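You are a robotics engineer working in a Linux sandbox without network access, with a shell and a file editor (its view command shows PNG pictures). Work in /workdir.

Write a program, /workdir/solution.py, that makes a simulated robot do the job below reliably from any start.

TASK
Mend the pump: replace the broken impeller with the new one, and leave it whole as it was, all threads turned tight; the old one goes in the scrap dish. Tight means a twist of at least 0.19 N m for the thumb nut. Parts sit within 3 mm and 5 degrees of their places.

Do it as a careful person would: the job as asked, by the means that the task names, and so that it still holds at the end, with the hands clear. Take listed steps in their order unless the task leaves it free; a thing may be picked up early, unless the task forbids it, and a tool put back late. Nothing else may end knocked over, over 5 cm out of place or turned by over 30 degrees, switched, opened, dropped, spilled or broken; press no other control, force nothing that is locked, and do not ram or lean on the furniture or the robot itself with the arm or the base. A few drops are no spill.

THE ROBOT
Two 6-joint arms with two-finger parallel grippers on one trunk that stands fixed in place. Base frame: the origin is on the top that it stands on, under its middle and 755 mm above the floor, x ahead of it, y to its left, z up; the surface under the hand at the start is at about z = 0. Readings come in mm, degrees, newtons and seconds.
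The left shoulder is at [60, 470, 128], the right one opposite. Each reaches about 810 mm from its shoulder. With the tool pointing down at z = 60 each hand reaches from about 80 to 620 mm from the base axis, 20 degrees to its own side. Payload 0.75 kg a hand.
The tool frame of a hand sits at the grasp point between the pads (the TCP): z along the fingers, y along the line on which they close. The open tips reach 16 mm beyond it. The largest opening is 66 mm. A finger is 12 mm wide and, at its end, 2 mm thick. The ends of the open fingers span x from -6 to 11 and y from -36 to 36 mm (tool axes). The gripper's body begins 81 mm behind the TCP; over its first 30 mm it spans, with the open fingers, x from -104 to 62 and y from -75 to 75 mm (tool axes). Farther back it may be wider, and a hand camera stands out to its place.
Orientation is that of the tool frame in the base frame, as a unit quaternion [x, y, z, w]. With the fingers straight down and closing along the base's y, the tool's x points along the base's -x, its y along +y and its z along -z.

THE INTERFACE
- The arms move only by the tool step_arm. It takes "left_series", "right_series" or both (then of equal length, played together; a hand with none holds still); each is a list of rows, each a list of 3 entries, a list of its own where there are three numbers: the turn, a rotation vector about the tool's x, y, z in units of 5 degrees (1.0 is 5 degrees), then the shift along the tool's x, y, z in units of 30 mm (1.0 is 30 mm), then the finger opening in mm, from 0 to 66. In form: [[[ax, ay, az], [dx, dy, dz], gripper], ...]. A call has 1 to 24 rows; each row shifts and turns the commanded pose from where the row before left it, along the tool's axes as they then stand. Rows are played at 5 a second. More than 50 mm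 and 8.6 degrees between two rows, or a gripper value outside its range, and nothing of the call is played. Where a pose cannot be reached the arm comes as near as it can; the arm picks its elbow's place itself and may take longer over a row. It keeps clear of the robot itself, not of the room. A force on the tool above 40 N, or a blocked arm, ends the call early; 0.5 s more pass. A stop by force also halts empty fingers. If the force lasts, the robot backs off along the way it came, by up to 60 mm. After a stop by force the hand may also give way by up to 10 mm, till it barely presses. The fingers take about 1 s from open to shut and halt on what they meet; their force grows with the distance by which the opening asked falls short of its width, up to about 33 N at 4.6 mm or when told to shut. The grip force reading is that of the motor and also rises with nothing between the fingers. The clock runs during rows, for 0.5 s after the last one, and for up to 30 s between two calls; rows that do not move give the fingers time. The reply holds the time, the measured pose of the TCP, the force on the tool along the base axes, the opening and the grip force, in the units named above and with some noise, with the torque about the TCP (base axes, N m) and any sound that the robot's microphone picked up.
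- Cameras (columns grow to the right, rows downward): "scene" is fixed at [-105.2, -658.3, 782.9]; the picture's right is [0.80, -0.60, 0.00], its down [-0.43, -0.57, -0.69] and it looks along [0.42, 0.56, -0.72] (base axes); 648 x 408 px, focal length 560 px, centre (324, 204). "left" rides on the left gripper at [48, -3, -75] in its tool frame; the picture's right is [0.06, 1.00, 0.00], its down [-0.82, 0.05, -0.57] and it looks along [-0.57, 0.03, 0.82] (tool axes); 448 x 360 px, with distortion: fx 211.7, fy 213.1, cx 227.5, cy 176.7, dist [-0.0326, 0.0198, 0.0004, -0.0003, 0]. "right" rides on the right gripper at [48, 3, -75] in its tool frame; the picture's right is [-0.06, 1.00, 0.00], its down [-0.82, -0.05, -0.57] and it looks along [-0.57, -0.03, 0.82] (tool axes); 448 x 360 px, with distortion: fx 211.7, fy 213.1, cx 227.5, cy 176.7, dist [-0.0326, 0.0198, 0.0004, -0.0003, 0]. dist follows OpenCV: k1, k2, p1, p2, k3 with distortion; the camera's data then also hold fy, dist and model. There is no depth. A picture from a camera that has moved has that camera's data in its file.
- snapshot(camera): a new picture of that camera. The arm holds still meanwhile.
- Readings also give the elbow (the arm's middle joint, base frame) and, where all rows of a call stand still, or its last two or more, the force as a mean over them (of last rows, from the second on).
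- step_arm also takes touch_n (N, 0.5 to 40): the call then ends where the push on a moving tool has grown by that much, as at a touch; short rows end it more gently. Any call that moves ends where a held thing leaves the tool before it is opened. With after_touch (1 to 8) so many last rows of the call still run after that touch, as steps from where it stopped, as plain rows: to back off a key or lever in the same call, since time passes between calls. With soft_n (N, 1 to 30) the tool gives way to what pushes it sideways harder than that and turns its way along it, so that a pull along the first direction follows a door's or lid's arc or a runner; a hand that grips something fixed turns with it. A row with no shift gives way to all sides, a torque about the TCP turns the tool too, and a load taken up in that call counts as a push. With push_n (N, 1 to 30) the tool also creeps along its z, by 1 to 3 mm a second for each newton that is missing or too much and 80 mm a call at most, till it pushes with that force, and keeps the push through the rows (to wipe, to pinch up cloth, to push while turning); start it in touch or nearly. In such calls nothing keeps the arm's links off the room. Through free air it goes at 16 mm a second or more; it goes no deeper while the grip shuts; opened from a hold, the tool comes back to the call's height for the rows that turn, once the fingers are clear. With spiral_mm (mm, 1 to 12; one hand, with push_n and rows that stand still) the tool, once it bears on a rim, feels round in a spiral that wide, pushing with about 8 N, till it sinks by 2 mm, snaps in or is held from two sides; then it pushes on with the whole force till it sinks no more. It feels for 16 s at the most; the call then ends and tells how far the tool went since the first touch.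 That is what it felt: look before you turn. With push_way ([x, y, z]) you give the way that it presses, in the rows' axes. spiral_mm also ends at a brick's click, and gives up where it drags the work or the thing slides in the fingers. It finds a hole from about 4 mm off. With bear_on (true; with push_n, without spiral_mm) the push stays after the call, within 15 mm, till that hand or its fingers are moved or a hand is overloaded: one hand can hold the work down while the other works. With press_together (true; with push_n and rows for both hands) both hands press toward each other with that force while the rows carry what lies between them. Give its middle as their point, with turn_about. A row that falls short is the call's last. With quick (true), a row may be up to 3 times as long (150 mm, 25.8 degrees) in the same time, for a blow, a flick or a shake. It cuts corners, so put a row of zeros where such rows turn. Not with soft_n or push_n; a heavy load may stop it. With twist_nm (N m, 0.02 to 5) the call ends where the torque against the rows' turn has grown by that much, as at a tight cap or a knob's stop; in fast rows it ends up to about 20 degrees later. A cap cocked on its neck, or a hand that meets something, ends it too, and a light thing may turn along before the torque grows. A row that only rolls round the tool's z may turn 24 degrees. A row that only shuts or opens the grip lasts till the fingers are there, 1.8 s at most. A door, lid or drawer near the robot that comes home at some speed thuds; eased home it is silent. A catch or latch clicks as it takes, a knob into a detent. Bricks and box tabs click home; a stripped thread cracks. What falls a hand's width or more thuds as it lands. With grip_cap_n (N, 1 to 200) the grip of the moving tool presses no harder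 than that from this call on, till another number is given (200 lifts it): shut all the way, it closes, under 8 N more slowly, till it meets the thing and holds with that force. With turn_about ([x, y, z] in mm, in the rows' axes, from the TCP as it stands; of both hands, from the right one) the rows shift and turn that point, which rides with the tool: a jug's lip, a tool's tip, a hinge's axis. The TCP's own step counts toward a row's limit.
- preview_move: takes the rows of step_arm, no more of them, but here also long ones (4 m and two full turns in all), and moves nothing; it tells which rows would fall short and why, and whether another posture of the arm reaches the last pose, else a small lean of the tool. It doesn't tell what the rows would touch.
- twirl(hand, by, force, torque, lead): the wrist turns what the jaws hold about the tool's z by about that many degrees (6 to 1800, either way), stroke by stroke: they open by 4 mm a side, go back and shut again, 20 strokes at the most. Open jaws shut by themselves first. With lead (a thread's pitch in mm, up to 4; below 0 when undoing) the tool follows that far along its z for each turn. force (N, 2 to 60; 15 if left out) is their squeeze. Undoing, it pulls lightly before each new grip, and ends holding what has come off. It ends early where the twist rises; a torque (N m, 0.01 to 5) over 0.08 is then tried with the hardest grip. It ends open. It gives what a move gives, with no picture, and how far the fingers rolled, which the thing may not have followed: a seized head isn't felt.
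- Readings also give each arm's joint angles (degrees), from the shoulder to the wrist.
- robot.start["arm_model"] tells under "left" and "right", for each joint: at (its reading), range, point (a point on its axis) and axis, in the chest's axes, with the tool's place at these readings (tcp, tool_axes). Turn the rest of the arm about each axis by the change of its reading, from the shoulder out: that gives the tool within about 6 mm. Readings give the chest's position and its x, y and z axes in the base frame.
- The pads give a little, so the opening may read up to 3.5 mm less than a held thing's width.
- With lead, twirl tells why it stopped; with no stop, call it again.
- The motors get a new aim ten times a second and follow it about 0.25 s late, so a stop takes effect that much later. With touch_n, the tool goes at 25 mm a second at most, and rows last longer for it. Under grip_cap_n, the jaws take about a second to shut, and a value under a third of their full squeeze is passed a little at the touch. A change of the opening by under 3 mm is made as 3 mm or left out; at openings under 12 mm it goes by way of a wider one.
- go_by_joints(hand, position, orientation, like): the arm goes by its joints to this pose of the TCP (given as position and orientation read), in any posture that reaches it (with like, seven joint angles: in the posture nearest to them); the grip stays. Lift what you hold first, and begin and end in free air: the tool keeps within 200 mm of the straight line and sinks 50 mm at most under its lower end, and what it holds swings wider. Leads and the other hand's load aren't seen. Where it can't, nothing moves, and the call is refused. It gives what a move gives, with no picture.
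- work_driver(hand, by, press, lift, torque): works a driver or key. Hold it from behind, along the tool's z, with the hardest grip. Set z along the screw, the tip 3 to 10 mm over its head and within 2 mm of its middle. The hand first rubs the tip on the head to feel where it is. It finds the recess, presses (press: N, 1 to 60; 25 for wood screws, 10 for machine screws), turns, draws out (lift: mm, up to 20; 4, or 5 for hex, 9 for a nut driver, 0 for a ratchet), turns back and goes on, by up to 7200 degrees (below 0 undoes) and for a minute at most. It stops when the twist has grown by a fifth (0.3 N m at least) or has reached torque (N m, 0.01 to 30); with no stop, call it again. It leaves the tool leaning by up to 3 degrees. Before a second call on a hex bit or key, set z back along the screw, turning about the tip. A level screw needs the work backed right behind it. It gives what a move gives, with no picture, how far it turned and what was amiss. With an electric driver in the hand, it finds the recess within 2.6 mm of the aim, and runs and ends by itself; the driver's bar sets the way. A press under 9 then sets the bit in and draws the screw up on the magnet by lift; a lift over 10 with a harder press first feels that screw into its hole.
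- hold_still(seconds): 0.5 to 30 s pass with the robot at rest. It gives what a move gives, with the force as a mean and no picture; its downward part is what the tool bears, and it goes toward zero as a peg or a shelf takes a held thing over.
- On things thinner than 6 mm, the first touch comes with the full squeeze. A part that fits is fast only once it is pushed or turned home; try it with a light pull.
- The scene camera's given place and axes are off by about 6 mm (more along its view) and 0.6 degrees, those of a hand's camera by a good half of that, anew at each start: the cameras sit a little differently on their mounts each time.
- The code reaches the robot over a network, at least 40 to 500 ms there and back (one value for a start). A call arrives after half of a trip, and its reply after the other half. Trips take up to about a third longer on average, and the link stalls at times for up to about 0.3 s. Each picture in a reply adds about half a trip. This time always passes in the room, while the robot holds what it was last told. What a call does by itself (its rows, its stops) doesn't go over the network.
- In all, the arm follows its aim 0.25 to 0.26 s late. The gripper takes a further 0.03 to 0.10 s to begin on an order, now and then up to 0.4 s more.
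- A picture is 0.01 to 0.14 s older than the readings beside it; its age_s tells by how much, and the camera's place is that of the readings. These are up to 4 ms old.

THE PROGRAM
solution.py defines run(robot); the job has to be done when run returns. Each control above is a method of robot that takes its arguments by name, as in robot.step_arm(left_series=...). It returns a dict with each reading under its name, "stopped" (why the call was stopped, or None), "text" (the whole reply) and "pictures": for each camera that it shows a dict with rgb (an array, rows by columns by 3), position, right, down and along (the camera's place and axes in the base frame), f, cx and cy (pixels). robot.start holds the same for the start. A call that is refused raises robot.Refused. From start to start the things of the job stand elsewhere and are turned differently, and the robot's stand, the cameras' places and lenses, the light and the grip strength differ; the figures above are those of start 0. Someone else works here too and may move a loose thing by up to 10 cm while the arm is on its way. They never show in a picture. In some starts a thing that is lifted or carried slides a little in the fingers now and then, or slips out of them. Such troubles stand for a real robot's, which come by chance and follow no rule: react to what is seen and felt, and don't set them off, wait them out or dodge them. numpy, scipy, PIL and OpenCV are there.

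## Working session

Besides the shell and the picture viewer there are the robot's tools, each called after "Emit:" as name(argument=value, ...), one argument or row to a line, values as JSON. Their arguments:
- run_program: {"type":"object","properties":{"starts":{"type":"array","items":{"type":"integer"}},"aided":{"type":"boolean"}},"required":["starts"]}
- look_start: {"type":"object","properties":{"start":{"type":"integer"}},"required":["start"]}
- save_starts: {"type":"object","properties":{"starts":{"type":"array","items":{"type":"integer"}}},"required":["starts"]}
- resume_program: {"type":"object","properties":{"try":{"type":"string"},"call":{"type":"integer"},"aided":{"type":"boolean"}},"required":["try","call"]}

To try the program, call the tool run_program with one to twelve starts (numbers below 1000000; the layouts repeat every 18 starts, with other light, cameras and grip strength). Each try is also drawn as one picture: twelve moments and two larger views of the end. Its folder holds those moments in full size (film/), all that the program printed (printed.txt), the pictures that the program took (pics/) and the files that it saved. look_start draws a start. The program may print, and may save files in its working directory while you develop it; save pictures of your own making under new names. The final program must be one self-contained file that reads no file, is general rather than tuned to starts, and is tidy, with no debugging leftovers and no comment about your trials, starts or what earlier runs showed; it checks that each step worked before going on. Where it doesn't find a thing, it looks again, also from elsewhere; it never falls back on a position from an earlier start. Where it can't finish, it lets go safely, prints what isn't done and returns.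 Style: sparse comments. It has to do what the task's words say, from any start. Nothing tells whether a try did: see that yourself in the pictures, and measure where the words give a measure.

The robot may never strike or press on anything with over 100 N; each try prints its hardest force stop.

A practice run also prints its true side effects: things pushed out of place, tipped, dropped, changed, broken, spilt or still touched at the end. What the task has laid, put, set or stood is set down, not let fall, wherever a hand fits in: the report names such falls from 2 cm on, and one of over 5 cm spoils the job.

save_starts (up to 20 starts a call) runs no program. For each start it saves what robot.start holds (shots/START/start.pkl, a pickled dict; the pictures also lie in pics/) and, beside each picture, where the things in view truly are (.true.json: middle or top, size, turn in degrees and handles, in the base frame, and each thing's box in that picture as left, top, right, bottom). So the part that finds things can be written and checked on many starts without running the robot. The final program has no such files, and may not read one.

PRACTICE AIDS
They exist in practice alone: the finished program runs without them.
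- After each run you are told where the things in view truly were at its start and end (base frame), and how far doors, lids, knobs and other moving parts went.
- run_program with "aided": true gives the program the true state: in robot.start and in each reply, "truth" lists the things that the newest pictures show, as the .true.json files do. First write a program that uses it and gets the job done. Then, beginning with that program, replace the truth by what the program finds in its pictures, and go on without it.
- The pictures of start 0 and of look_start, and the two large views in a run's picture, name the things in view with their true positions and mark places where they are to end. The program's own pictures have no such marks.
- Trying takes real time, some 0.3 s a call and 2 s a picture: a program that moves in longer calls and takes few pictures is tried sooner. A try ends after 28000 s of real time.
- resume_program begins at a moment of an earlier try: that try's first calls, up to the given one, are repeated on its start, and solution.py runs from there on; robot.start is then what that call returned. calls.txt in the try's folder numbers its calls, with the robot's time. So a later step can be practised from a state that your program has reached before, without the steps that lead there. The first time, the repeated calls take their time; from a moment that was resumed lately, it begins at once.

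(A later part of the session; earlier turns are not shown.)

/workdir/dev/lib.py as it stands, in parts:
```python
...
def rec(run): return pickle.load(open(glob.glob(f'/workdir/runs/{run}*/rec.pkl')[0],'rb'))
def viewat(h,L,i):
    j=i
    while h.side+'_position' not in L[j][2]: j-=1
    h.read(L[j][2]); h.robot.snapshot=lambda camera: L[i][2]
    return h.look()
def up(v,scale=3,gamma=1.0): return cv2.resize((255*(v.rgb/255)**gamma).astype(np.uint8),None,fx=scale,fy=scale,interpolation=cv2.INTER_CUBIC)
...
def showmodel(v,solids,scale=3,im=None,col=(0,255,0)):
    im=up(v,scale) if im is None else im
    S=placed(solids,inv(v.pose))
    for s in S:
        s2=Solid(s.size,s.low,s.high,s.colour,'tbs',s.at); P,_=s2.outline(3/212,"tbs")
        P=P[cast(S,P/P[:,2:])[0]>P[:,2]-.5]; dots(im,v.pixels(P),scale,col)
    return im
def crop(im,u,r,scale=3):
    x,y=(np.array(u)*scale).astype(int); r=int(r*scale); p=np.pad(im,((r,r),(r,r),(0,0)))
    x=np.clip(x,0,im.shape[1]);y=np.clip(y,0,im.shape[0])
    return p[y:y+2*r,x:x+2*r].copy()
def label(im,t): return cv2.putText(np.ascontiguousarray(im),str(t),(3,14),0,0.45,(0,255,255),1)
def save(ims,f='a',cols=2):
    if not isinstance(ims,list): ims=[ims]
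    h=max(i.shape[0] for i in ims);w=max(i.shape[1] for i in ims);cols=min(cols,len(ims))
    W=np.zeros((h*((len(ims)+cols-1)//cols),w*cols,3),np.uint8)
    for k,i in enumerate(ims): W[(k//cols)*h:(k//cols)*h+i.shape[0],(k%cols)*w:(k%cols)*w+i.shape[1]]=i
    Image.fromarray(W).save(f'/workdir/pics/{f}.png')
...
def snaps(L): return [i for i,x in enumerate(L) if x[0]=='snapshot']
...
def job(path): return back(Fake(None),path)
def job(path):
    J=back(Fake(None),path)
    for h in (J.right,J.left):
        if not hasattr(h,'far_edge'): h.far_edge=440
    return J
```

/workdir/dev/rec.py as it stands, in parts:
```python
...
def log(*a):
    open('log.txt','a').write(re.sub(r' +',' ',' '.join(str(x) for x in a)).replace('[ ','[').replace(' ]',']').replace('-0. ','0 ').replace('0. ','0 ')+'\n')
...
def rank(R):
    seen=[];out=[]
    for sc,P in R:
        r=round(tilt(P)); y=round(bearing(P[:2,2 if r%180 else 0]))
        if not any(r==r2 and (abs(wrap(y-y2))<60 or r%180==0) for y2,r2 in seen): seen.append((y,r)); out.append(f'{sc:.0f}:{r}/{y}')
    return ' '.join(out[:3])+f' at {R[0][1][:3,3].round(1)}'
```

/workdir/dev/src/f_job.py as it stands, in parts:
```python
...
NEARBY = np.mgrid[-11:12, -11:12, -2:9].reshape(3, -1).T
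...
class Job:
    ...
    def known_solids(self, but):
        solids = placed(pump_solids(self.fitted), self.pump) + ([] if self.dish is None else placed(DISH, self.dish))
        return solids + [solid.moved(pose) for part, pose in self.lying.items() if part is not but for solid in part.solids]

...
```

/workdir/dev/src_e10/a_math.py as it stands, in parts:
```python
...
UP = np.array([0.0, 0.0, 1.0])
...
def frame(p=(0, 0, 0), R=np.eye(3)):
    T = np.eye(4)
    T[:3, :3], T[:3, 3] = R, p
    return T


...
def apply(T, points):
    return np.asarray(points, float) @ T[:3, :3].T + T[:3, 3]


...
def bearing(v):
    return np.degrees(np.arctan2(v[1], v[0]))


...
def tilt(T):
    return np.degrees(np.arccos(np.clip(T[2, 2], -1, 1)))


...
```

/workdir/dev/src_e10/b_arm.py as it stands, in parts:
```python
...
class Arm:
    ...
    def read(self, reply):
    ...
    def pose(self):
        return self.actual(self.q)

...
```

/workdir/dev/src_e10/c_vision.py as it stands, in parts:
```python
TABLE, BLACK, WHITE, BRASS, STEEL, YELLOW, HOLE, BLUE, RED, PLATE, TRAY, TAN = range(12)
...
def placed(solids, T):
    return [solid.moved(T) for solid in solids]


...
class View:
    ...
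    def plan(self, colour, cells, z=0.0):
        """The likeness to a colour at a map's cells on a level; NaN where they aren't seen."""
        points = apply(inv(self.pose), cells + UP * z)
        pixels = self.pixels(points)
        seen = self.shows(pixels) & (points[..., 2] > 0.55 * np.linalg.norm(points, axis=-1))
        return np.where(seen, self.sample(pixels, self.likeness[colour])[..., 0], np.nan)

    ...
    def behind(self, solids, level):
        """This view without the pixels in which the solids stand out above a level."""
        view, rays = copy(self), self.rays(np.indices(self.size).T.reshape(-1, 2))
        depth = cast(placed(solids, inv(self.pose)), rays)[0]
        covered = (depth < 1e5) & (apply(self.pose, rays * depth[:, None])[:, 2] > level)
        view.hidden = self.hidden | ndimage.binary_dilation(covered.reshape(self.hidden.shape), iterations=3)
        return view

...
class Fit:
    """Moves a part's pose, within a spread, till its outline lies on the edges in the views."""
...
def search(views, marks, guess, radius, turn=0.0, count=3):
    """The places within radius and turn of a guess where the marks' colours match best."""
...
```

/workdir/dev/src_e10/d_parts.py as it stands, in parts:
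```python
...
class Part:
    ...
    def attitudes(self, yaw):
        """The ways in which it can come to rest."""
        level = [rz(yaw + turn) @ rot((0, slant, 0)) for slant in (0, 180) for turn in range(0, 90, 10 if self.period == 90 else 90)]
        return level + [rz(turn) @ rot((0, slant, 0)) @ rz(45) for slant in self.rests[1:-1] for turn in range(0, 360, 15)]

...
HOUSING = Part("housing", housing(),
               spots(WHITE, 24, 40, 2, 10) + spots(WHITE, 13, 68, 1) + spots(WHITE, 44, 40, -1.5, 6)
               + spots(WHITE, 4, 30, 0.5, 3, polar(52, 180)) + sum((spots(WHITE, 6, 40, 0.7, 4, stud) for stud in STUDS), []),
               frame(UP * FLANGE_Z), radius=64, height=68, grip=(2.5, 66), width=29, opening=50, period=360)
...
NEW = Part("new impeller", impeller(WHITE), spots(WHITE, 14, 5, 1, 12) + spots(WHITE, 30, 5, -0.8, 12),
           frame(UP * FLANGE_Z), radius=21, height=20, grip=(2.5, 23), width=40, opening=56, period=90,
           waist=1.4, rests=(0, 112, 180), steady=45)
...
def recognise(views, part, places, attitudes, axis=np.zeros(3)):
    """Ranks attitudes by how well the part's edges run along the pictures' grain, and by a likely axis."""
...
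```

```bash
cd /workdir; grep -n -B12 -A6 "doesn't go on" runs/026_start121/log.txt | cut -c1-150; grep -E "dipped thumb|started" runs/026_start121/log.txt | cut -c1-100; tail -12 runs/026_start118/log.txt | cut -c1-200
```

```text
248-899 1608 r settled 7 [-0.38 0.52 0.08 0.22 0.48 0.08] |Fz 1 Tz 0.02 w 22.1
249-900 1610 r dipped thumb nut [0.6 -1.04] [-0.57 0.26 -6.27 -0.86 -0.11] |Fz 0 Tz -0.03 w 22.1
250-904 1616 r parted thumb nut 181 0.87 6.58 0.1 |Fz -7 Tz 0.02 w 22.1
251-904 1616 r started -6.69 False |Fz -7 Tz 0.02 w 22.1
252-908 1624 r pump 274 0.89 [0 0.16 -0.12 0.01 -0.02 0.] |Fz 5 Tz 0.02 w 22.1
253-908 1624 r in hand thumb nut 48 0.71 [0 0 0 0 0 -0.] 48 0.72 [-0.1 -0.1 0 0 -0.8 0.] |Fz 5 Tz 0.02 w 22.1
254-915 1634 r dipped thumb nut [0 0.] [-1.19 1.61 -5.57 -0.61 -0.5] |Fz 2 Tz -0.01 w 22.1
255-919 1640 r parted thumb nut 181 0.88 7.59 0.04 |Fz -9 Tz 0.02 w 22.1
256-919 1640 r started -7.01 False |Fz -9 Tz 0.02 w 22.1
257-921 1646 r park thumb nut [385. -365. 0.] |Fz -9 Tz 0.0 w 22.1
258-925 1659 r in hand thumb nut 35 0.5 [-0.1 0.2 -0.1 0 -0.1 0.] 68 0.9 [5.2 0.5 -7.9 0.2 -1.6 0.] |Fz 6 Tz 0.03 w 22.1
259-928 1664 r sunk 3 [-0.14 1.41 -0.68 0.16 -0.29 0.2] |Fz 17 Tz 0.02 w 22.1
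260:931 1668 r TROUBLE the thumb nut doesn't go on |Fz -9 Tz -0.07 w 36.1
261-941 1683 r recognised thumb nut 1.0 [0 0.] 54:0/-24 29:50/150 23:50/-60 at [385. -363.5 0.] nut 379 -359 8 -69 0; nut 361 -420 8 -125 0; nut 300 -
262-941 1683 r found thumb nut 105 0.7 [0.04 -0.19 0.39 -0.28] [385.01 -363.73 0.4] |Fz -6 Tz 0.05 w 66.0
263-949 1695 r take thumb nut [0.96 2.01 22.71] |Fz 1 Tz -0.02 w 22.1
264-953 1704 r pump 271 0.89 [0.34 -0.18 0.06 -0.07 0 0.01] |Fz -5 Tz -0.06 w 22.1
265-953 1704 r in hand thumb nut 55 0.78 [0 0 -1. -0.1 0.1 0.] 54 0.78 [-0.3 -0.1 -0.5 -0.4 -0.1 0.] |Fz -5 Tz -0.06 w 22.1
266-962 1715 r settled 6 [-0.23 0.02 -0.86 0.1 0.14 0.01] |Fz -1 Tz 0.03 w 22.1
804 1456 r dipped thumb nut [0 0.] [1.06 -0.24 -1.38 -0.66 -0.04] |Fz 6 Tz -0.01 w 22.1
808 1462 r started -1.82 False |Fz -8 Tz -0.03 w 22.1
815 1476 r dipped thumb nut [1.2 0.] [0.07 -0.33 -6.28 -1.07 0.47] |Fz -2 Tz -0.05 w 22.1
819 1482 r started -6.51 False |Fz -9 Tz -0.05 w 22.1
830 1501 r dipped thumb nut [-1.2 0.] [-0.07 0.59 -5.59 -0.67 0.34] |Fz -0 Tz 0.02 w 22.1
834 1507 r started -6.61 False |Fz -8 Tz 0.0 w 22.1
845 1526 r dipped thumb nut [0.6 1.04] [0.16 0.11 -5.89 -0.85 0.16] |Fz -1 Tz 0.04 w 22.1
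849 1532 r started -6.7 False |Fz -8 Tz -0.05 w 22.1
864 1555 r dipped thumb nut [-0.6 -1.04] [-1.54 1.89 -5.47 -0.59 0.48] |Fz 0 Tz 0.02 w 22.1
868 1561 r started -6.79 False |Fz -9 Tz 0.0 w 22.1
881 1581 r dipped thumb nut [-0.6 1.04] [-1.02 1.4 -4.6 -0.81 0.04] |Fz 0 Tz 0.03 w 22.1
885 1587 r started -7.39 False |Fz -8 Tz -0.02 w 22.1
900 1610 r dipped thumb nut [0.6 -1.04] [-0.57 0.26 -6.27 -0.86 -0.11] |Fz 0 Tz -0.03 w 22.1
904 1616 r started -6.69 False |Fz -7 Tz 0.02 w 22.1
915 1634 r dipped thumb nut [0 0.] [-1.19 1.61 -5.57 -0.61 -0.5] |Fz 2 Tz -0.01 w 22.1
919 1640 r started -7.01 False |Fz -9 Tz 0.02 w 22.1
963 1718 r dipped thumb nut [0 0.] [1.03 -0.2 -1.45 -0.39 -0.13] |Fz 6 Tz 0.02 w 22.1
967 1724 r started -3.07 True |Fz -16 Tz -0.02 w 22.1
1057 1892 r dipped thumb nut [0 0.] [0.65 -0.28 -2.82 -0.69 -0.11] |Fz 2 Tz 0.0 w 22.1
1061 1898 r started -4.28 True |Fz -17 Tz -0.04 w 22.1
1157 2074 r dipped thumb nut [0 0.] [0.69 0.21 -2.81 -0.2 0.06] |Fz 5 Tz -0.01 w 22.1
1161 2080 r started -3.96 True |Fz -18 Tz 0.0 w 22.1
426 742 r seen 25.25 [0 0.7 0.] |Fz -3 Tz 0.01 w 66.0
428 747 r at [0.5 0.49 -0.06 0.1 0.32 -0.01] |Fz 9 Tz 0.08 w 30.0
429 748 r take shaft cap [-1.78 -0.06 15.52] |Fz 6 Tz 0.15 w 14.2
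431 753 r lay shaft cap 0 22.16 lean 38 heading 220 [290 -525. 0.] 9.68 102 |Fz -9 Tz -0.07 w 14.2
437 768 r TROUBLE a place is out of reach |Fz 7 Tz 0.17 w 14.2
439 772 r lay shaft cap 0 22.16 lean 38 heading 220 [290 -525. 0.] 0.07 102 |Fz -12 Tz -0.2 w 14.2
445 784 r TROUBLE a place is out of reach |Fz 12 Tz 0.13 w 14.2
447 788 r lay shaft cap 0 22.16 lean 38 heading 220 [290 -525. 0.] 0.08 102 |Fz -11 Tz -0.16 w 14.2
452 800 r TROUBLE a place is out of reach |Fz 7 Tz 0.24 w 14.2
GAVE UP take the shaft cap off
454 804 r lay shaft cap 0 22.16 lean 38 heading 240 [290 -525. 0.] 0.08 102 |Fz -12 Tz -0.15 w 14.2
460 817 r sunk 3 [0.54 -1.46 -0.31 -0.11 -0.35 0.35] |Fz 23 Tz 0.25 w 14.2
```

```bash
cd /workdir; awk '$1>=785 && $1<=850' runs/026_start121/log.txt | grep -v "^=\|settled" | cut -c1-140 | head -24; echo; grep -h "in hand thumb" runs/02[36]*/log.txt | python3 -c "
import sys,re
for l in sys.stdin:
    m=re.search(r'nut (\d+) ([\d.]+) \[(.*?)\] (\d+) ([\d.]+) \[(.*?)\]',l)
    if int(m[4])>1.2*int(m[1]) or float(m[2])<.5: print(l[:125].strip())
"
```

```text
788 1428 r recognised thumb nut 0.99 [0 0.] 59:0/-25 29:50/165 26:50/-60 at [387. -365.6 -1.] nut 381 -360 8 22 0; nut 361 -420 8 -125 0; nu
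788 1428 r found thumb nut 104 0.71 [-0.31 0.32 1.03 0.02] [386.7 -365.31 0.04] |Fz -5 Tz 0.07 w 66.0
800 1449 r pump 266 0.9 [-0.14 -0.06 0.85 -0.23 0.13 0.04] |Fz -4 Tz -0.06 w 22.1
800 1449 r in hand thumb nut 53 0.76 [0.1 -0.1 0.5 0 -0.1 0.] 57 0.81 [-0.1 -0.2 0.3 0.8 -1.9 0.] |Fz -4 Tz -0.06 w 22.1
804 1456 r dipped thumb nut [0 0.] [1.06 -0.24 -1.38 -0.66 -0.04] |Fz 6 Tz -0.01 w 22.1
808 1462 r parted thumb nut 188 0.89 8.09 0.11 |Fz -8 Tz -0.03 w 22.1
808 1462 r started -1.82 False |Fz -8 Tz -0.03 w 22.1
812 1470 r pump 276 0.92 [0.28 -0.73 0 0.08 -0.03 0.33] |Fz -4 Tz 0.02 w 22.1
812 1470 r in hand thumb nut 34 0.5 [0.2 -0.4 3. 0 -0.1 0.] 49 0.74 [-2.8 -0.5 7.2 -0.1 -0.4 -0.] |Fz -4 Tz 0.02 w 22.1
815 1476 r dipped thumb nut [1.2 0.] [0.07 -0.33 -6.28 -1.07 0.47] |Fz -2 Tz -0.05 w 22.1
819 1482 r parted thumb nut 191 0.9 7.47 0.09 |Fz -9 Tz -0.05 w 22.1
819 1482 r started -6.51 False |Fz -9 Tz -0.05 w 22.1
823 1490 r pump 269 0.89 [0.25 0.04 0 -0.02 0.02 -0.] |Fz 6 Tz 0.02 w 22.1
823 1490 r in hand thumb nut 51 0.74 [0 0.1 0 0 0 -0.] 52 0.76 [-0.1 0.1 0.2 -0.2 0 -0.] |Fz 6 Tz 0.02 w 22.1
830 1501 r dipped thumb nut [-1.2 0.] [-0.07 0.59 -5.59 -0.67 0.34] |Fz -0 Tz 0.02 w 22.1
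834 1507 r parted thumb nut 183 0.87 6.46 0.11 |Fz -8 Tz 0.0 w 22.1
834 1507 r started -6.61 False |Fz -8 Tz 0.0 w 22.1
838 1515 r pump 272 0.87 [-0.08 0.04 -0.17 -0.03 -0.02 0.03] |Fz 6 Tz 0.07 w 22.1
838 1515 r in hand thumb nut 49 0.77 [0 0 0.1 0 0 -0.] 48 0.76 [-0.4 -0.2 0.4 0.3 -1.5 0.] |Fz 6 Tz 0.07 w 22.1
845 1526 r dipped thumb nut [0.6 1.04] [0.16 0.11 -5.89 -0.85 0.16] |Fz -1 Tz 0.04 w 22.1
849 1532 r parted thumb nut 188 0.89 7.11 0.16 |Fz -8 Tz -0.05 w 22.1
849 1532 r started -6.7 False |Fz -8 Tz -0.05 w 22.1

392 791 r in hand thumb nut 55 0.7 [0.2 -0.5 1. 0.1 -0.3 0.] 68 0.87 [0.9 -0.3 -0.2 0.6 -1.9 0.] |Fz 7 Tz 0.02 w 22.1
856 1682 r in hand thumb nut 49 0.64 [0.1 -0.2 0.2 0.1 -0.2 0.] 67 0.89 [0 -0.2 -1. 1.8 -6.4 0.] |Fz -5 Tz 0.03 w 22.2
131 248 r in hand thumb nut 46 0.65 [-0.1 0.2 -1.7 0 0.1 -0.] 59 0.85 [-1.8 -0.1 0.2 0.7 -1.9 0.] |Fz 6 Tz 0.11 w 22.4
498 975 r in hand thumb nut 37 0.52 [-0.1 0.1 -1.5 -0.1 0.1 -0.] 58 0.83 [-1.4 0 0.1 0 -0.7 0.] |Fz -5 Tz -0.04 w 22.1
598 1183 r in hand thumb nut 45 0.64 [-0.1 0.2 -1.7 0 0.1 0.] 57 0.82 [-1.4 -0.1 -0.3 0.5 -1.4 -0.] |Fz -6 Tz -0.05 w 22.1
130 214 r in hand thumb nut 29 0.41 [-0.2 0.6 -2.4 -0.1 0.1 -0.] 51 0.7 [-2.2 0.4 -0.3 0.6 -1.7 0.] |Fz 5 Tz -0.04 w 22.3
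192 326 r in hand thumb nut 31 0.43 [-0.3 0.7 -1. 0 0.1 -0.] 33 0.47 [-0.9 0.6 -0.2 0.4 -1.1 0.] |Fz 6 Tz 0.0 w 22.1
258 443 r in hand thumb nut 27 0.38 [-0.5 1. -2. 0 0.1 0.] 44 0.63 [-2.4 0.5 0.1 1.1 -2.4 -0.] |Fz 2 Tz 0.07 w 22.1
507 900 r in hand thumb nut 38 0.59 [-0.1 0.1 -1.5 -0.1 0.2 0.] 50 0.8 [-0.9 -0.2 0.3 -1.1 2.9 0.] |Fz -8 Tz -0.02 w 22.1
201 396 r in hand thumb nut 53 0.77 [0 0 0.8 0.1 -0.2 0.] 64 0.94 [0.6 0.3 -0.4 0.6 -1.9 0.] |Fz 5 Tz 0.06 w 22.1
197 385 r in hand thumb nut 36 0.54 [0.1 -0.3 1.5 0.1 -0.2 0.] 57 0.88 [1.2 -0.3 -0.2 0.5 -1.5 0.] |Fz 6 Tz 0.02 w 22.2
198 356 r in hand thumb nut 23 0.33 [-0.2 0.4 1.4 0 -0.1 -0.] 24 0.34 [0.1 0.6 0.9 0.1 0 -0.] |Fz 5 Tz 0.06 w 22.1
508 910 r in hand thumb nut 45 0.65 [-0.1 0.2 2.3 0.1 -0.1 -0.] 55 0.77 [0.5 0.5 1.2 0 -1.3 -0.] |Fz -5 Tz -0.04 w 22.1
127 210 r in hand thumb nut 24 0.36 [-0.3 0.7 -2.9 -0.1 0.1 -0.] 51 0.76 [-2.3 0.4 -0.5 0.5 -1. 0.] |Fz 4 Tz -0.02 w 22.1
135 270 r in hand thumb nut 45 0.66 [-0.1 0.3 -2.3 -0.1 0.2 -0.] 65 0.96 [-1.7 0.2 -0.3 0.1 -0.2 0.] |Fz 1 Tz 0.02 w 22.2
279 566 r in hand thumb nut 43 0.63 [-0.2 0.4 -1.9 -0.1 0.1 -0.] 64 0.94 [-1.8 0.1 -0.1 0.6 -1.5 0.] |Fz 6 Tz -0.02 w 22.2
516 1053 r in hand thumb nut 36 0.53 [-0.2 0.4 -1. 0 0.1 -0.] 55 0.8 [-1.3 0.4 0.7 -0.6 1.4 -0.] |Fz -6 Tz -0.06 w 22.1
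636 1293 r in hand thumb nut 45 0.66 [-0.4 0.8 -1.6 -0.1 0.2 0.] 55 0.83 [-1.3 0.3 0.2 0.2 1.4 -0.] |Fz -8 Tz -0.02 w 22.1
140 263 r in hand thumb nut 53 0.75 [0.5 -0.9 5. 0.1 -0.1 -0.] 67 0.92 [2.2 -0.7 3.2 -1.2 3.7 0.] |Fz -2 Tz 0.08 w 22.1
230 421 r in hand thumb nut 49 0.69 [0.4 -0.8 3.4 0.1 -0.2 -0.] 61 0.88 [1.5 -0.9 1.8 0.3 -0.7 -0.] |Fz 6 Tz 0.07 w 22.1
797 1541 r in hand thumb nut 39 0.55 [0.2 -0.5 -1.8 -0.1 0.2 -0.] 54 0.8 [-1.4 -1. 0.1 0.5 -1.6 0.] |Fz -6 Tz -0.03 w 22.1
275 470 r in hand thumb nut 42 0.59 [-0.1 0.2 -3.1 -0.1 0.2 -0.] 61 0.88 [-1.6 0 -1.4 0.5 -1.1 0.] |Fz 7 Tz 0.13 w 22.0
867 1761 r in hand thumb nut 39 0.61 [0.2 -0.5 -1.6 0 0.1 -0.] 55 0.86 [-1.9 -0.8 0.5 1.1 -2.8 0.] |Fz -7 Tz -0.04 w 22.1
339 609 r in hand thumb nut 43 0.59 [0.2 -0.3 1.7 0.1 -0.2 -0.] 70 0.95 [1.3 -0.1 0 0.2 -1. -0.] |Fz 6 Tz 0.08 w 22.1
417 734 r in hand thumb nut 36 0.5 [0.2 -0.2 2. 0.1 -0.2 -0.] 68 0.92 [1.6 -0.1 -0.3 0.4 -1.1 -0.] |Fz 5 Tz 0.08 w 22.1
812 1470 r in hand thumb nut 34 0.5 [0.2 -0.4 3. 0 -0.1 0.] 49 0.74 [-2.8 -0.5 7.2 -0.1 -0.4 -0.] |Fz -4 Tz 0.02 w 22.1
925 1659 r in hand thumb nut 35 0.5 [-0.1 0.2 -0.1 0 -0.1 0.] 68 0.9 [5.2 0.5 -7.9 0.2 -1.6 0.] |Fz 6 Tz 0.03 w 22.1
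```

```bash
cd /workdir; python3 - <<'E'
import glob,re
ok=[];bad=[]
for f in sorted(glob.glob('runs/02[236]_*/log.txt')):
    t=open(f).read(); seq=''
    for m in re.finditer(r'dipped thumb nut \[(.*?)\] \[(.*?)\].*?started (\S+) (\w+)',t,re.S):
        z=float(m[2].split()[2]); (ok if m[4]=='True' else bad).append((z,float(m[3]))); seq+=m[4][0]
    if 'F' in seq: print(f[5:17],seq,end='; ')
import numpy as np
np.set_printoptions(precision=1,linewidth=200)
print(); print(len(ok),np.percentile(np.array(ok),[0,5,25,50,75,95,100],axis=0).T); print(np.array(bad).T)
E
cd dev; cat > t53.py <<'E'
from lib import *
run='026_start121'; L=rec(run); J=job(run+'/12'); h=J.right
ims=[]
for i in (800,812,823,925):
    v=viewat(h,L,i); ims.append(label(crop(up(v,5),(228,165),45,5),i))
save(ims,cols=4)
E
python3 t53.py
```

```text
022_start3/l FFFTTT; 023_start101 TFTT; 023_start102 TFTT; 023_start103 FTFTFT; 023_start111 FTTT; 026_start112 FTFTT; 026_start119 FTTFT; 026_start120 TFTT; 026_start121 FFFFFFFFTTT; 
63 [[-2.9 -2.7 -1.5 -1.  -0.2  0.7  1.3]
 [-5.1 -4.2 -3.1 -2.6 -1.9 -0.7  0.3]]
[[-1.1 -1.1 -1.1 -0.  -0.3  0.2  0.4  1.1 -0.4  0.2  0.4  0.5  0.1  0.1 -1.4 -6.3 -5.6 -5.9 -5.5 -4.6 -6.3 -5.6]
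 [-1.3 -1.2 -1.2 -0.5 -1.4  0.1  0.2  0.7 -0.8  0.1  0.1 -1.3  0.  -0.1 -1.8 -6.5 -6.6 -6.7 -6.8 -7.4 -6.7 -7. ]]
```

View /workdir/pics/a.png

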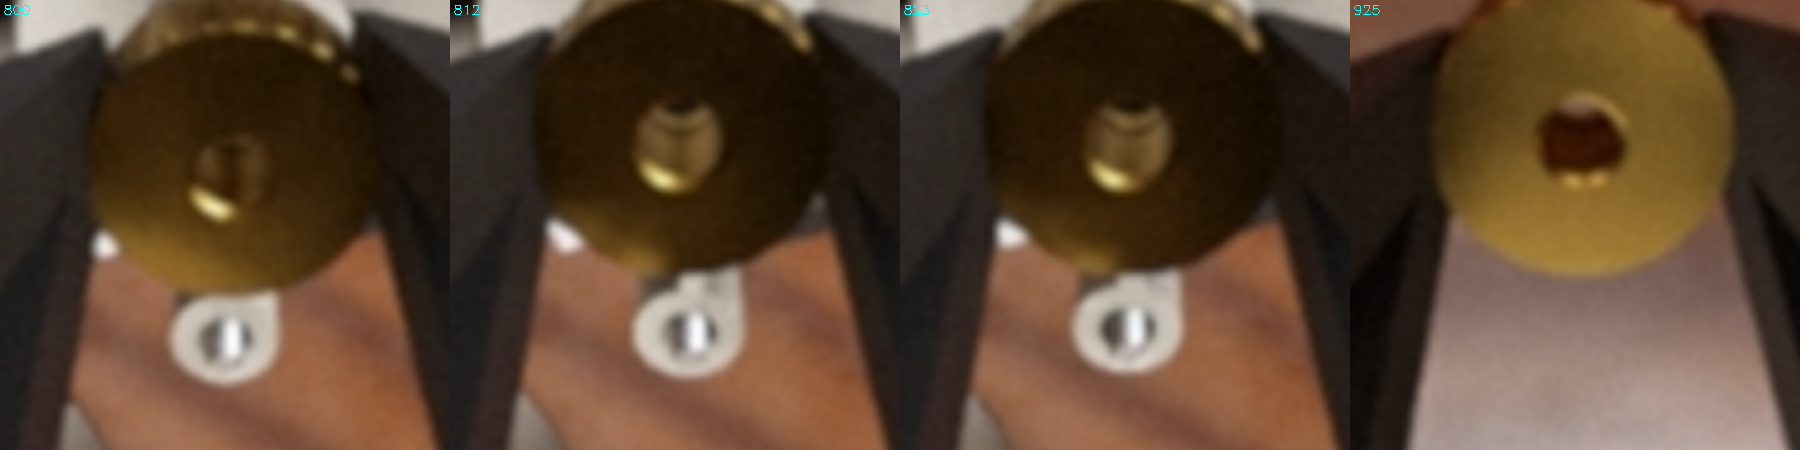

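```bash
cd /workdir/dev; cat > t54.py <<'E'
from lib import *
import time
run='026_start113'; L=rec(run); J=job(run+'/9'); h=J.right
S=[i for i in snaps(L) if 585<i<=595]; print(S,J.fitted and [p.name for p in J.fitted])
V=[viewat(h,L,i) for i in S]; J.lying.pop(NEW)
for views in (V[:2],V):
  for z in (56,76):
    vs=[v.behind(J.known_solids(NEW),z+8) for v in views]
    m,near=search(vs,NEW.marks,frame((376,-164,z)),30,count=1)[0]; t=time.time()
    print(len(views),z,round(m,2),near[:3,3],rank(recognise(vs,NEW,near[:3,3]+NEARBY,NEW.attitudes(0))),time.time()-t)
ims=[label(up(v,1.3),i) for v,i in zip(V,S)]
for run,c in (('026_start114',None),('022_start6',None)):
    os.system(f"grep -A8 'housing.*DROPPED\|housing slipped' /workdir/runs/{run}/log.txt | tail -12 | cut -c1-170; grep CHECKPOINT /workdir/runs/{run}/log.txt | tail -1")
save(ims,cols=4)
E
python3 t54.py; grep -h "recognised .* impeller" ../runs/02[236]*/log.txt | grep -v "0.0 \[" | sed -E 's/.*impeller ([0-9.]+) \[[^]]*\] ([-0-9]+):([0-9]+).*/\2:\3/' | sort -n | tr '\n' ' '
```

```text
691 1169 r TROUBLE the housing was DROPPED |Fz -5 Tz -0.06 w 0.0
692 1169 r LOST [333.16 -242.02 187.9] mot 357 -124 52 -52 0; imp 358 -124 66 -141 0; hou 345 -268 44 -75 18; cap 357 -124 83 58 0; nut 307 -466 8 -177 0; nut 363 -434 8 
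705 1195 r sweep 0.76 [348. -277. 0.] 0.70 [348. -274. 0.] 0.70 [351. -280 0.] 0.63 [504. -298. 0.] 0.60 [501. -295. 0.] |Fz -4 Tz -0.05 w 65.9
732 1251 r sweep 0.75 [347. -276. 0.] 0.73 [347. -276. 0.] 0.73 [347. -273. 0.] 0.42 [497. -516. 0.] 0.28 [521. -525. 0.] |Fz -6 Tz -0.04 w 65.9
751 1290 r TROUBLE the housing can't be found |Fz -2 Tz -0.07 w 65.9
768 1322 r sweep 0.76 [348. -277. 0.] 0.71 [348. -274. 0.] 0.70 [351. -280 0.] 0.63 [504. -298. 0.] 0.60 [501. -295. 0.] |Fz -5 Tz -0.01 w 65.9
795 1378 r sweep 0.74 [347. -276. 0.] 0.72 [347. -276. 0.] 0.72 [347. -273. 0.] 0.42 [494. -516. 0.] 0.25 [527. -522. 0.] |Fz -5 Tz -0.05 w 65.9
814 1419 r TROUBLE the housing can't be found |Fz 1 Tz -0.01 w 65.9
831 1450 r sweep 0.75 [348. -277. 0.] 0.70 [348. -274. 0.] 0.69 [351. -280 0.] 0.63 [504. -298. 0.] 0.60 [501. -295. 0.] |Fz -6 Tz -0.05 w 65.9
=== CHECKPOINT 11 call 678 time 1144.0 fit the housing
288 510 r TROUBLE the housing was DROPPED |Fz -0 Tz 0.03 w 0.0
289 510 r LOST [370.49 -237.17 182.36] mot 359 -120 52 -52 0; imp 275 110 16 -90 0; hou 380 -190 85 -11 39; cap 359 -120 83 -52 0; imp 359 -120 66 -52 0 |Fz -0 Tz 0.03 w 
302 537 r sweep 0.70 [347. -215. 0.] 0.60 [377. -180 56.] 0.59 [369. -184. 56.] 0.58 [385. -184. 56.] 0.58 [500 -296. 0.] |Fz -6 Tz -0.08 w 66.0
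329 596 r sweep 0.48 [500 -215. 0.] 0.47 [506. -260 0.] 0.47 [512. -308. 0.] 0.46 [509. -257. 0.] 0.41 [515. -305. 0.] |Fz -6 Tz -0.03 w 66.0
346 638 r TROUBLE the housing can't be found |Fz 2 Tz 0.03 w 66.0
362 672 r sweep 0.70 [347. -215. 0.] 0.64 [379. -180 56.] 0.63 [385. -184. 56.] 0.62 [387. -184. 56.] 0.60 [369. -180 56.] |Fz -6 Tz -0.1 w 66.0
388 727 r sweep 0.48 [506. -260 0.] 0.47 [512. -308. 0.] 0.46 [509. -257. 0.] 0.42 [515. -305. 0.] 0.40 [518. -311. 0.] |Fz -7 Tz -0.04 w 66.0
406 769 r TROUBLE the housing can't be found |Fz 1 Tz -0.03 w 66.0
421 798 r sweep 0.70 [350 -215. 0.] 0.64 [379. -180 56.] 0.63 [385. -184. 56.] 0.62 [387. -184. 56.] 0.61 [369. -180 56.] |Fz -4 Tz -0.03 w 66.0
=== CHECKPOINT 5 call 275 time 488.0 take the housing off
[587, 589, 590, 592, 595] []
2 56 0.57 [ 378. -158.   56.] 110:180/-120 11:112/105 9:112/0 at [ 375. -163.   77.] 2.95284104347229
2 76 0.57 [ 370. -162.   76.] 14:0/80 9:180/-110 2:112/-105 at [ 376. -163.   76.] 3.2017531394958496
5 56 0.47 [ 380. -158.   56.] 97:180/-120 10:112/0 -8:112/135 at [ 375. -163.   76.] 7.088462829589844
5 76 0.58 [ 374. -160.   76.] 15:0/50 -11:180/-160 -14:112/-105 at [ 375. -162.   74.] 7.847687721252441
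-6:180 -1:112 -1:180 0:180 2:112 3:180 4:129 5:112 5:112 10:180 10:180 12:0 16:0 53:129 57:112 73:129 76:0 85:0 97:0 107:0 109:0 111:0 111:0 113:0 114:0 115:0 115:0 116:0 116:0 117:0 117:0 118:0 118:0 118:0 119:0 119:0 120:0 121:0 121:0 121:0 121:0 122:0 122:0 124:0 126:0 126:0 126:0 126:0 128:0 128:0 129:0 129:0 130:0 130:0 130:0 131:0 131:0 132:0 132:0 133:0 133:0 133:0 134:0 134:0 134:0 134:0 135:0 135:0 135:0 135:0 136:0 136:0 136:0 136:0 137:0 137:0 137:0 137:0 137:0 138:0 138:0 139:0 139:0 140:0 141:0 141:0 141:0 142:0 142:0 142:0 142:0 142:0 144:0 144:0 144:0 144:0 145:0 145:0 145:0 146:0 147:0 147:0 148:0 148:0 148:0 148:0 150:0 150:0 151:0 153:0 153:0 153:0 154:0 154:0 156:0 156:0 158:0 159:0 161:0 164:0 165:0 166:0 169:0 177:0 /workdir/dev/t54.py:13: SyntaxWarning: invalid escape sequence '\|'
  os.system(f"grep -A8 'housing.*DROPPED\|housing slipped' /workdir/runs/{run}/log.txt | tail -12 | cut -c1-170; grep CHECKPOINT /workdir/runs/{run}/log.txt | tail -1")
```

View /workdir/pics/a.png

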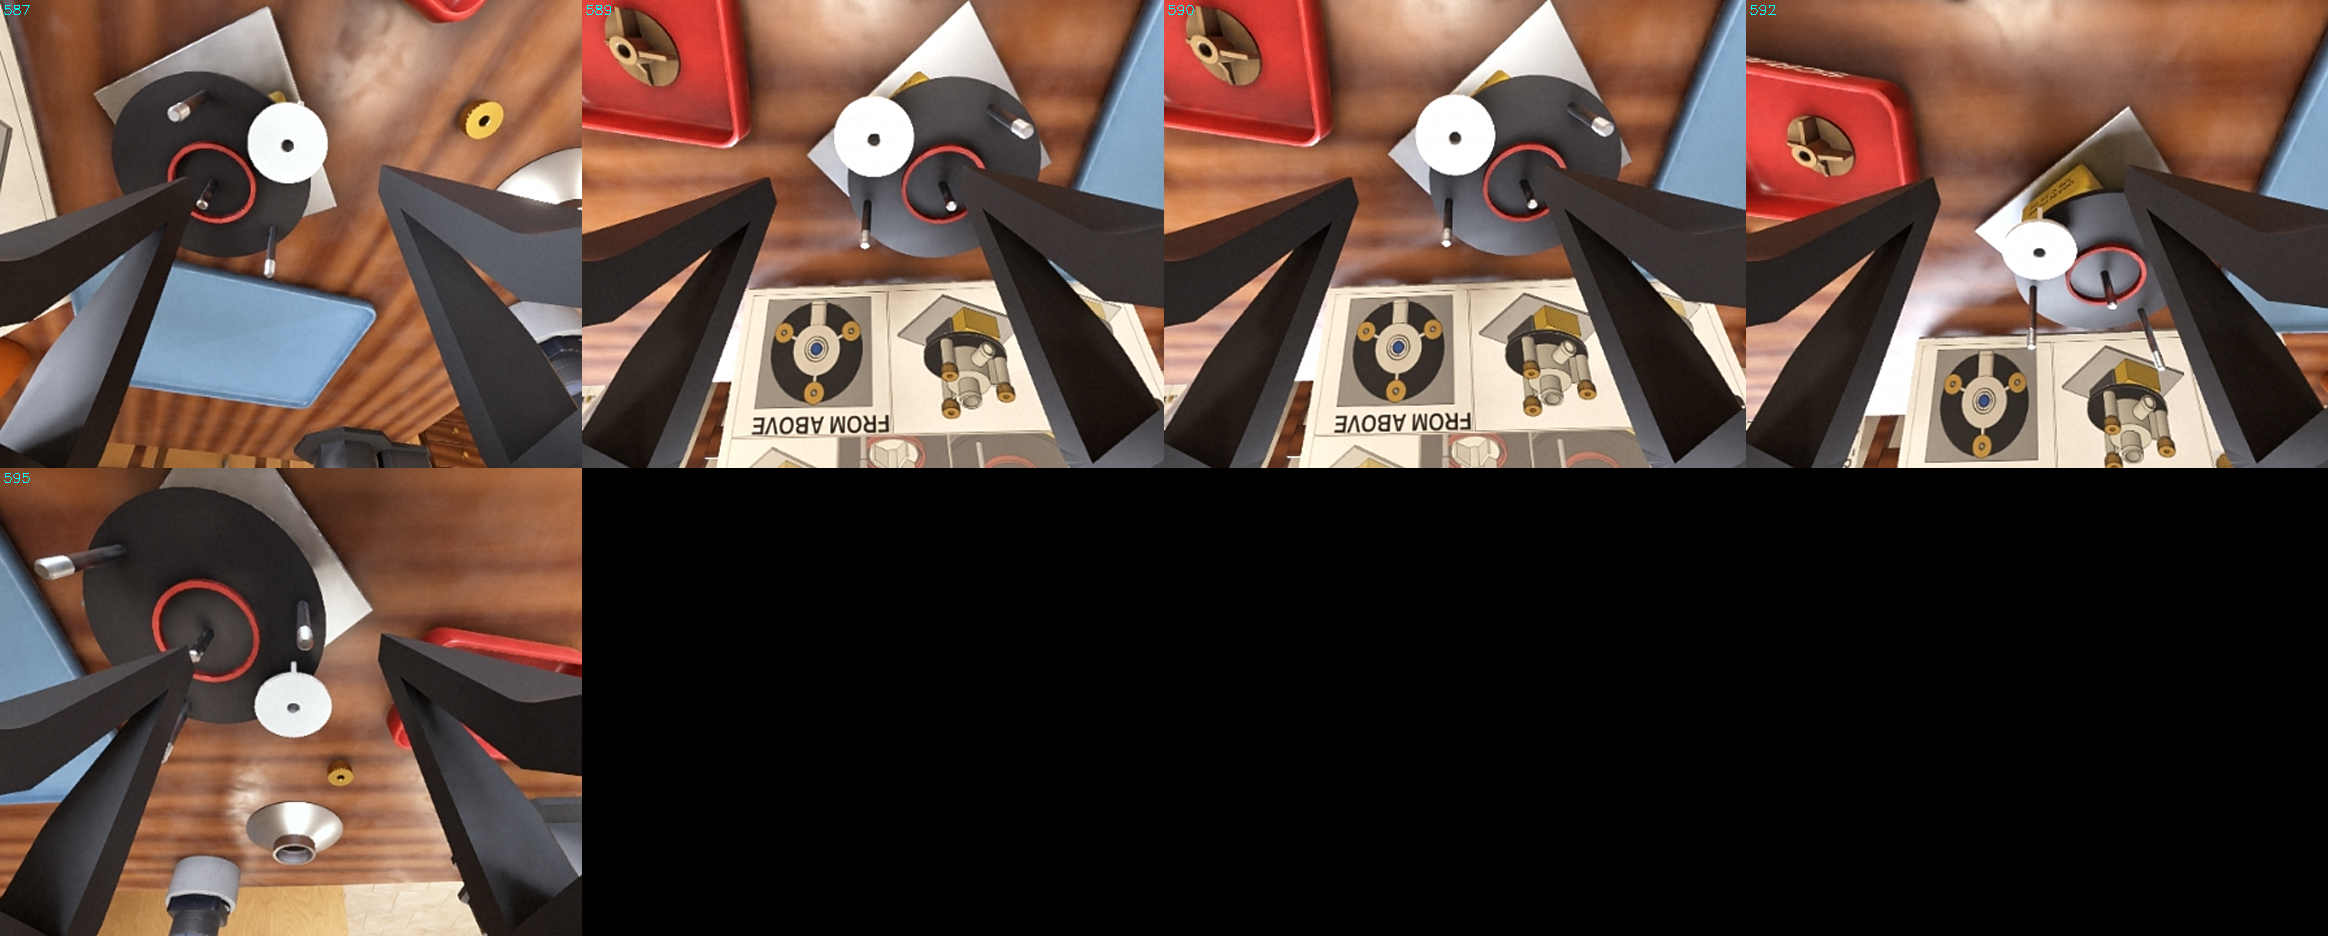

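```bash
cd /workdir; grep -h "TROUBLE.*slipped" runs/*/log.txt | sed -E 's/.*TROUBLE (.*) \|Fz.*/\1/' | sort | uniq -c; cd dev; cat > t55.py <<'E'
from lib import *
import time
from scipy.optimize import differential_evolution
def tumbled(views, part, guess):
    points, weights = (np.array([mark[k] for mark in part.marks]) for k in (1, 2))
    def pose_of(x):
        R = (Rotation.from_rotvec(x[..., 3:] * [1, 1, 0], degrees=True) * Rotation.from_rotvec(x[..., 3:] * UP, degrees=True)).as_matrix()
        return x[..., :3] - R[..., 2] * part.height / 2, R
    def cost(x):
        p, R = pose_of(x.T)
        seen = np.array([view.plan(WHITE, points @ R.transpose(0, 2, 1) + p[:, None]) for view in views])
        return -np.nan_to_num(seen, nan=0.4).mean(0) @ weights
    x, y, z = guess[:3, 3]
    for seed in range(6):
        r = differential_evolution(cost, [(x - 45, x + 45), (y - 45, y + 45), (30, 125), (-50, 50), (-50, 50), (-190, 190)], popsize=60, maxiter=150, tol=0,
                                   polish=False, vectorized=True, updating="deferred", seed=seed)
        yield frame(*pose_of(r.x)), r.fun
ims=[]
for run,c,a,b in (('026_start114',11,692,712),('022_start6',5,289,316)):
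    L=rec(run); J=job(f'{run}/{c}'); h=J.right
    S=[i for i in snaps(L) if a<i<=b]; print(S); V=[viewat(h,L,i) for i in S]
    guess=frame((348,-277,0) if c==11 else (347,-215,0))
    for views in (V[2:6],V[6:8],V[2:8]):
        t=time.time()
        for P,c in tumbled(views,HOUSING,guess):
            f=Fit(views,HOUSING.solids,P,(15,15,15,15,15,15),reaches=(10,7,5,3,2,2))
            print(len(views),round(c,2),apply(P,UP*34).round(),round(tilt(P)),'->',apply(f.pose,UP*34).round(),round(tilt(f.pose)),round(bearing(f.pose[:2,0])),round(f.count),round(f.score,2))
        print(time.time()-t)
    ims+=[showmodel(v,placed(HOUSING.solids,f.pose),1.2) for v in (V[3],V[6],V[7])]
save(ims,cols=3)
E
python3 t55.py
```

```text
      1 the housing slipped out
      1 the new impeller slipped out
     15 the thumb nut slipped out
[695, 697, 699, 701, 703, 705, 707, 709, 711]
4 -5.12 [ 347. -275.   43.] 19 -> [ 347. -274.   43.] 18 12 634 0.96
4 -5.12 [ 347. -275.   43.] 19 -> [ 347. -274.   43.] 18 12 634 0.96
4 -5.12 [ 347. -275.   43.] 19 -> [ 347. -274.   43.] 18 12 634 0.96
4 -5.12 [ 347. -275.   43.] 19 -> [ 347. -274.   43.] 18 12 634 0.96
4 -5.12 [ 347. -275.   43.] 19 -> [ 347. -274.   43.] 18 12 634 0.96
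4 -5.12 [ 347. -275.   43.] 19 -> [ 347. -274.   43.] 18 12 634 0.96
9.609260320663452
2 -4.8 [ 342. -281.   30.] 6 -> [ 345. -279.   24.] 2 13 115 0.25
2 -4.67 [ 343. -295.   30.] 47 -> [ 342. -292.   37.] 50 -97 33 0.07
2 -4.79 [ 341. -279.   31.] 27 -> [ 347. -273.   43.] 18 13 487 0.95
2 -4.75 [ 331. -277.   30.] 46 -> [ 334. -276.   36.] 49 162 75 0.18
2 -4.8 [ 342. -281.   30.] 6 -> [ 345. -279.   24.] 2 13 113 0.25
2 -4.67 [ 343. -295.   30.] 47 -> [ 342. -292.   37.] 50 -97 36 0.08
6.321309328079224
6 -4.95 [ 347. -275.   43.] 18 -> [ 347. -273.   43.] 18 13 1097 0.93
6 -4.7 [ 344. -278.   38.] 13 -> [ 347. -274.   43.] 16 13 837 0.72
6 -4.95 [ 347. -275.   43.] 18 -> [ 347. -273.   43.] 18 13 1097 0.93
6 -4.95 [ 347. -275.   43.] 18 -> [ 347. -273.   43.] 18 13 1097 0.93
6 -4.73 [ 342. -281.   32.] 10 -> [ 348. -275.   42.] 9 15 384 0.33
6 -4.95 [ 347. -275.   43.] 18 -> [ 347. -273.   43.] 18 13 1097 0.93
12.68864917755127
[292, 294, 296, 298, 300, 302, 304, 306, 308, 310, 312, 314, 316]
4 -4.78 [ 381. -186.   69.] 27 -> [ 382. -193.   86.] 39 65 596 0.8
4 -4.87 [ 383. -193.   82.] 37 -> [ 382. -193.   86.] 39 65 596 0.8
4 -4.79 [ 381. -187.   70.] 23 -> [ 382. -193.   86.] 39 65 596 0.8
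4 -4.79 [ 381. -187.   70.] 24 -> [ 382. -193.   86.] 39 65 596 0.8
4 -4.79 [ 381. -187.   70.] 24 -> [ 382. -193.   86.] 39 65 596 0.8
4 -4.9 [ 381. -193.   85.] 38 -> [ 382. -193.   86.] 39 65 596 0.8
9.444047451019287
2 -4.73 [ 359. -199.   49.] 49 -> [ 360. -192.   52.] 62 -23 94 0.23
2 -4.69 [ 361. -204.   37.] 17 -> [ 362. -198.   27.] 19 -121 48 0.1
2 -4.57 [ 354. -210.   30.] 34 -> [ 350. -210.   32.] 45 7 47 0.11
2 -4.7 [ 361. -204.   37.] 17 -> [ 362. -198.   27.] 19 -121 48 0.1
2 -4.59 [ 368. -179.   33.] 46 -> [ 367. -176.   28.] 53 135 40 0.11
2 -4.51 [ 355. -188.   43.] 9 -> [ 358. -182.   35.] 2 -145 43 0.1
6.440376043319702
6 -4.34 [ 356. -187.   45.] 25 -> [ 353. -186.   45.] 25 156 113 0.1
6 -4.17 [ 358. -209.   74.] 24 -> [ 358. -210.   81.] 26 -92 95 0.07
6 -4.25 [ 358. -213.   58.] 67 -> [ 354. -216.   66.] 76 -20 34 0.03
6 -4.27 [ 357. -211.   43.] 50 -> [ 360. -207.   29.] 44 -120 46 0.05
6 -4.64 [ 378. -186.   70.] 33 -> [ 379. -191.   84.] 36 69 216 0.17
6 -4.68 [ 379. -186.   75.] 40 -> [ 379. -192.   84.] 37 68 212 0.16
13.770999670028687
```

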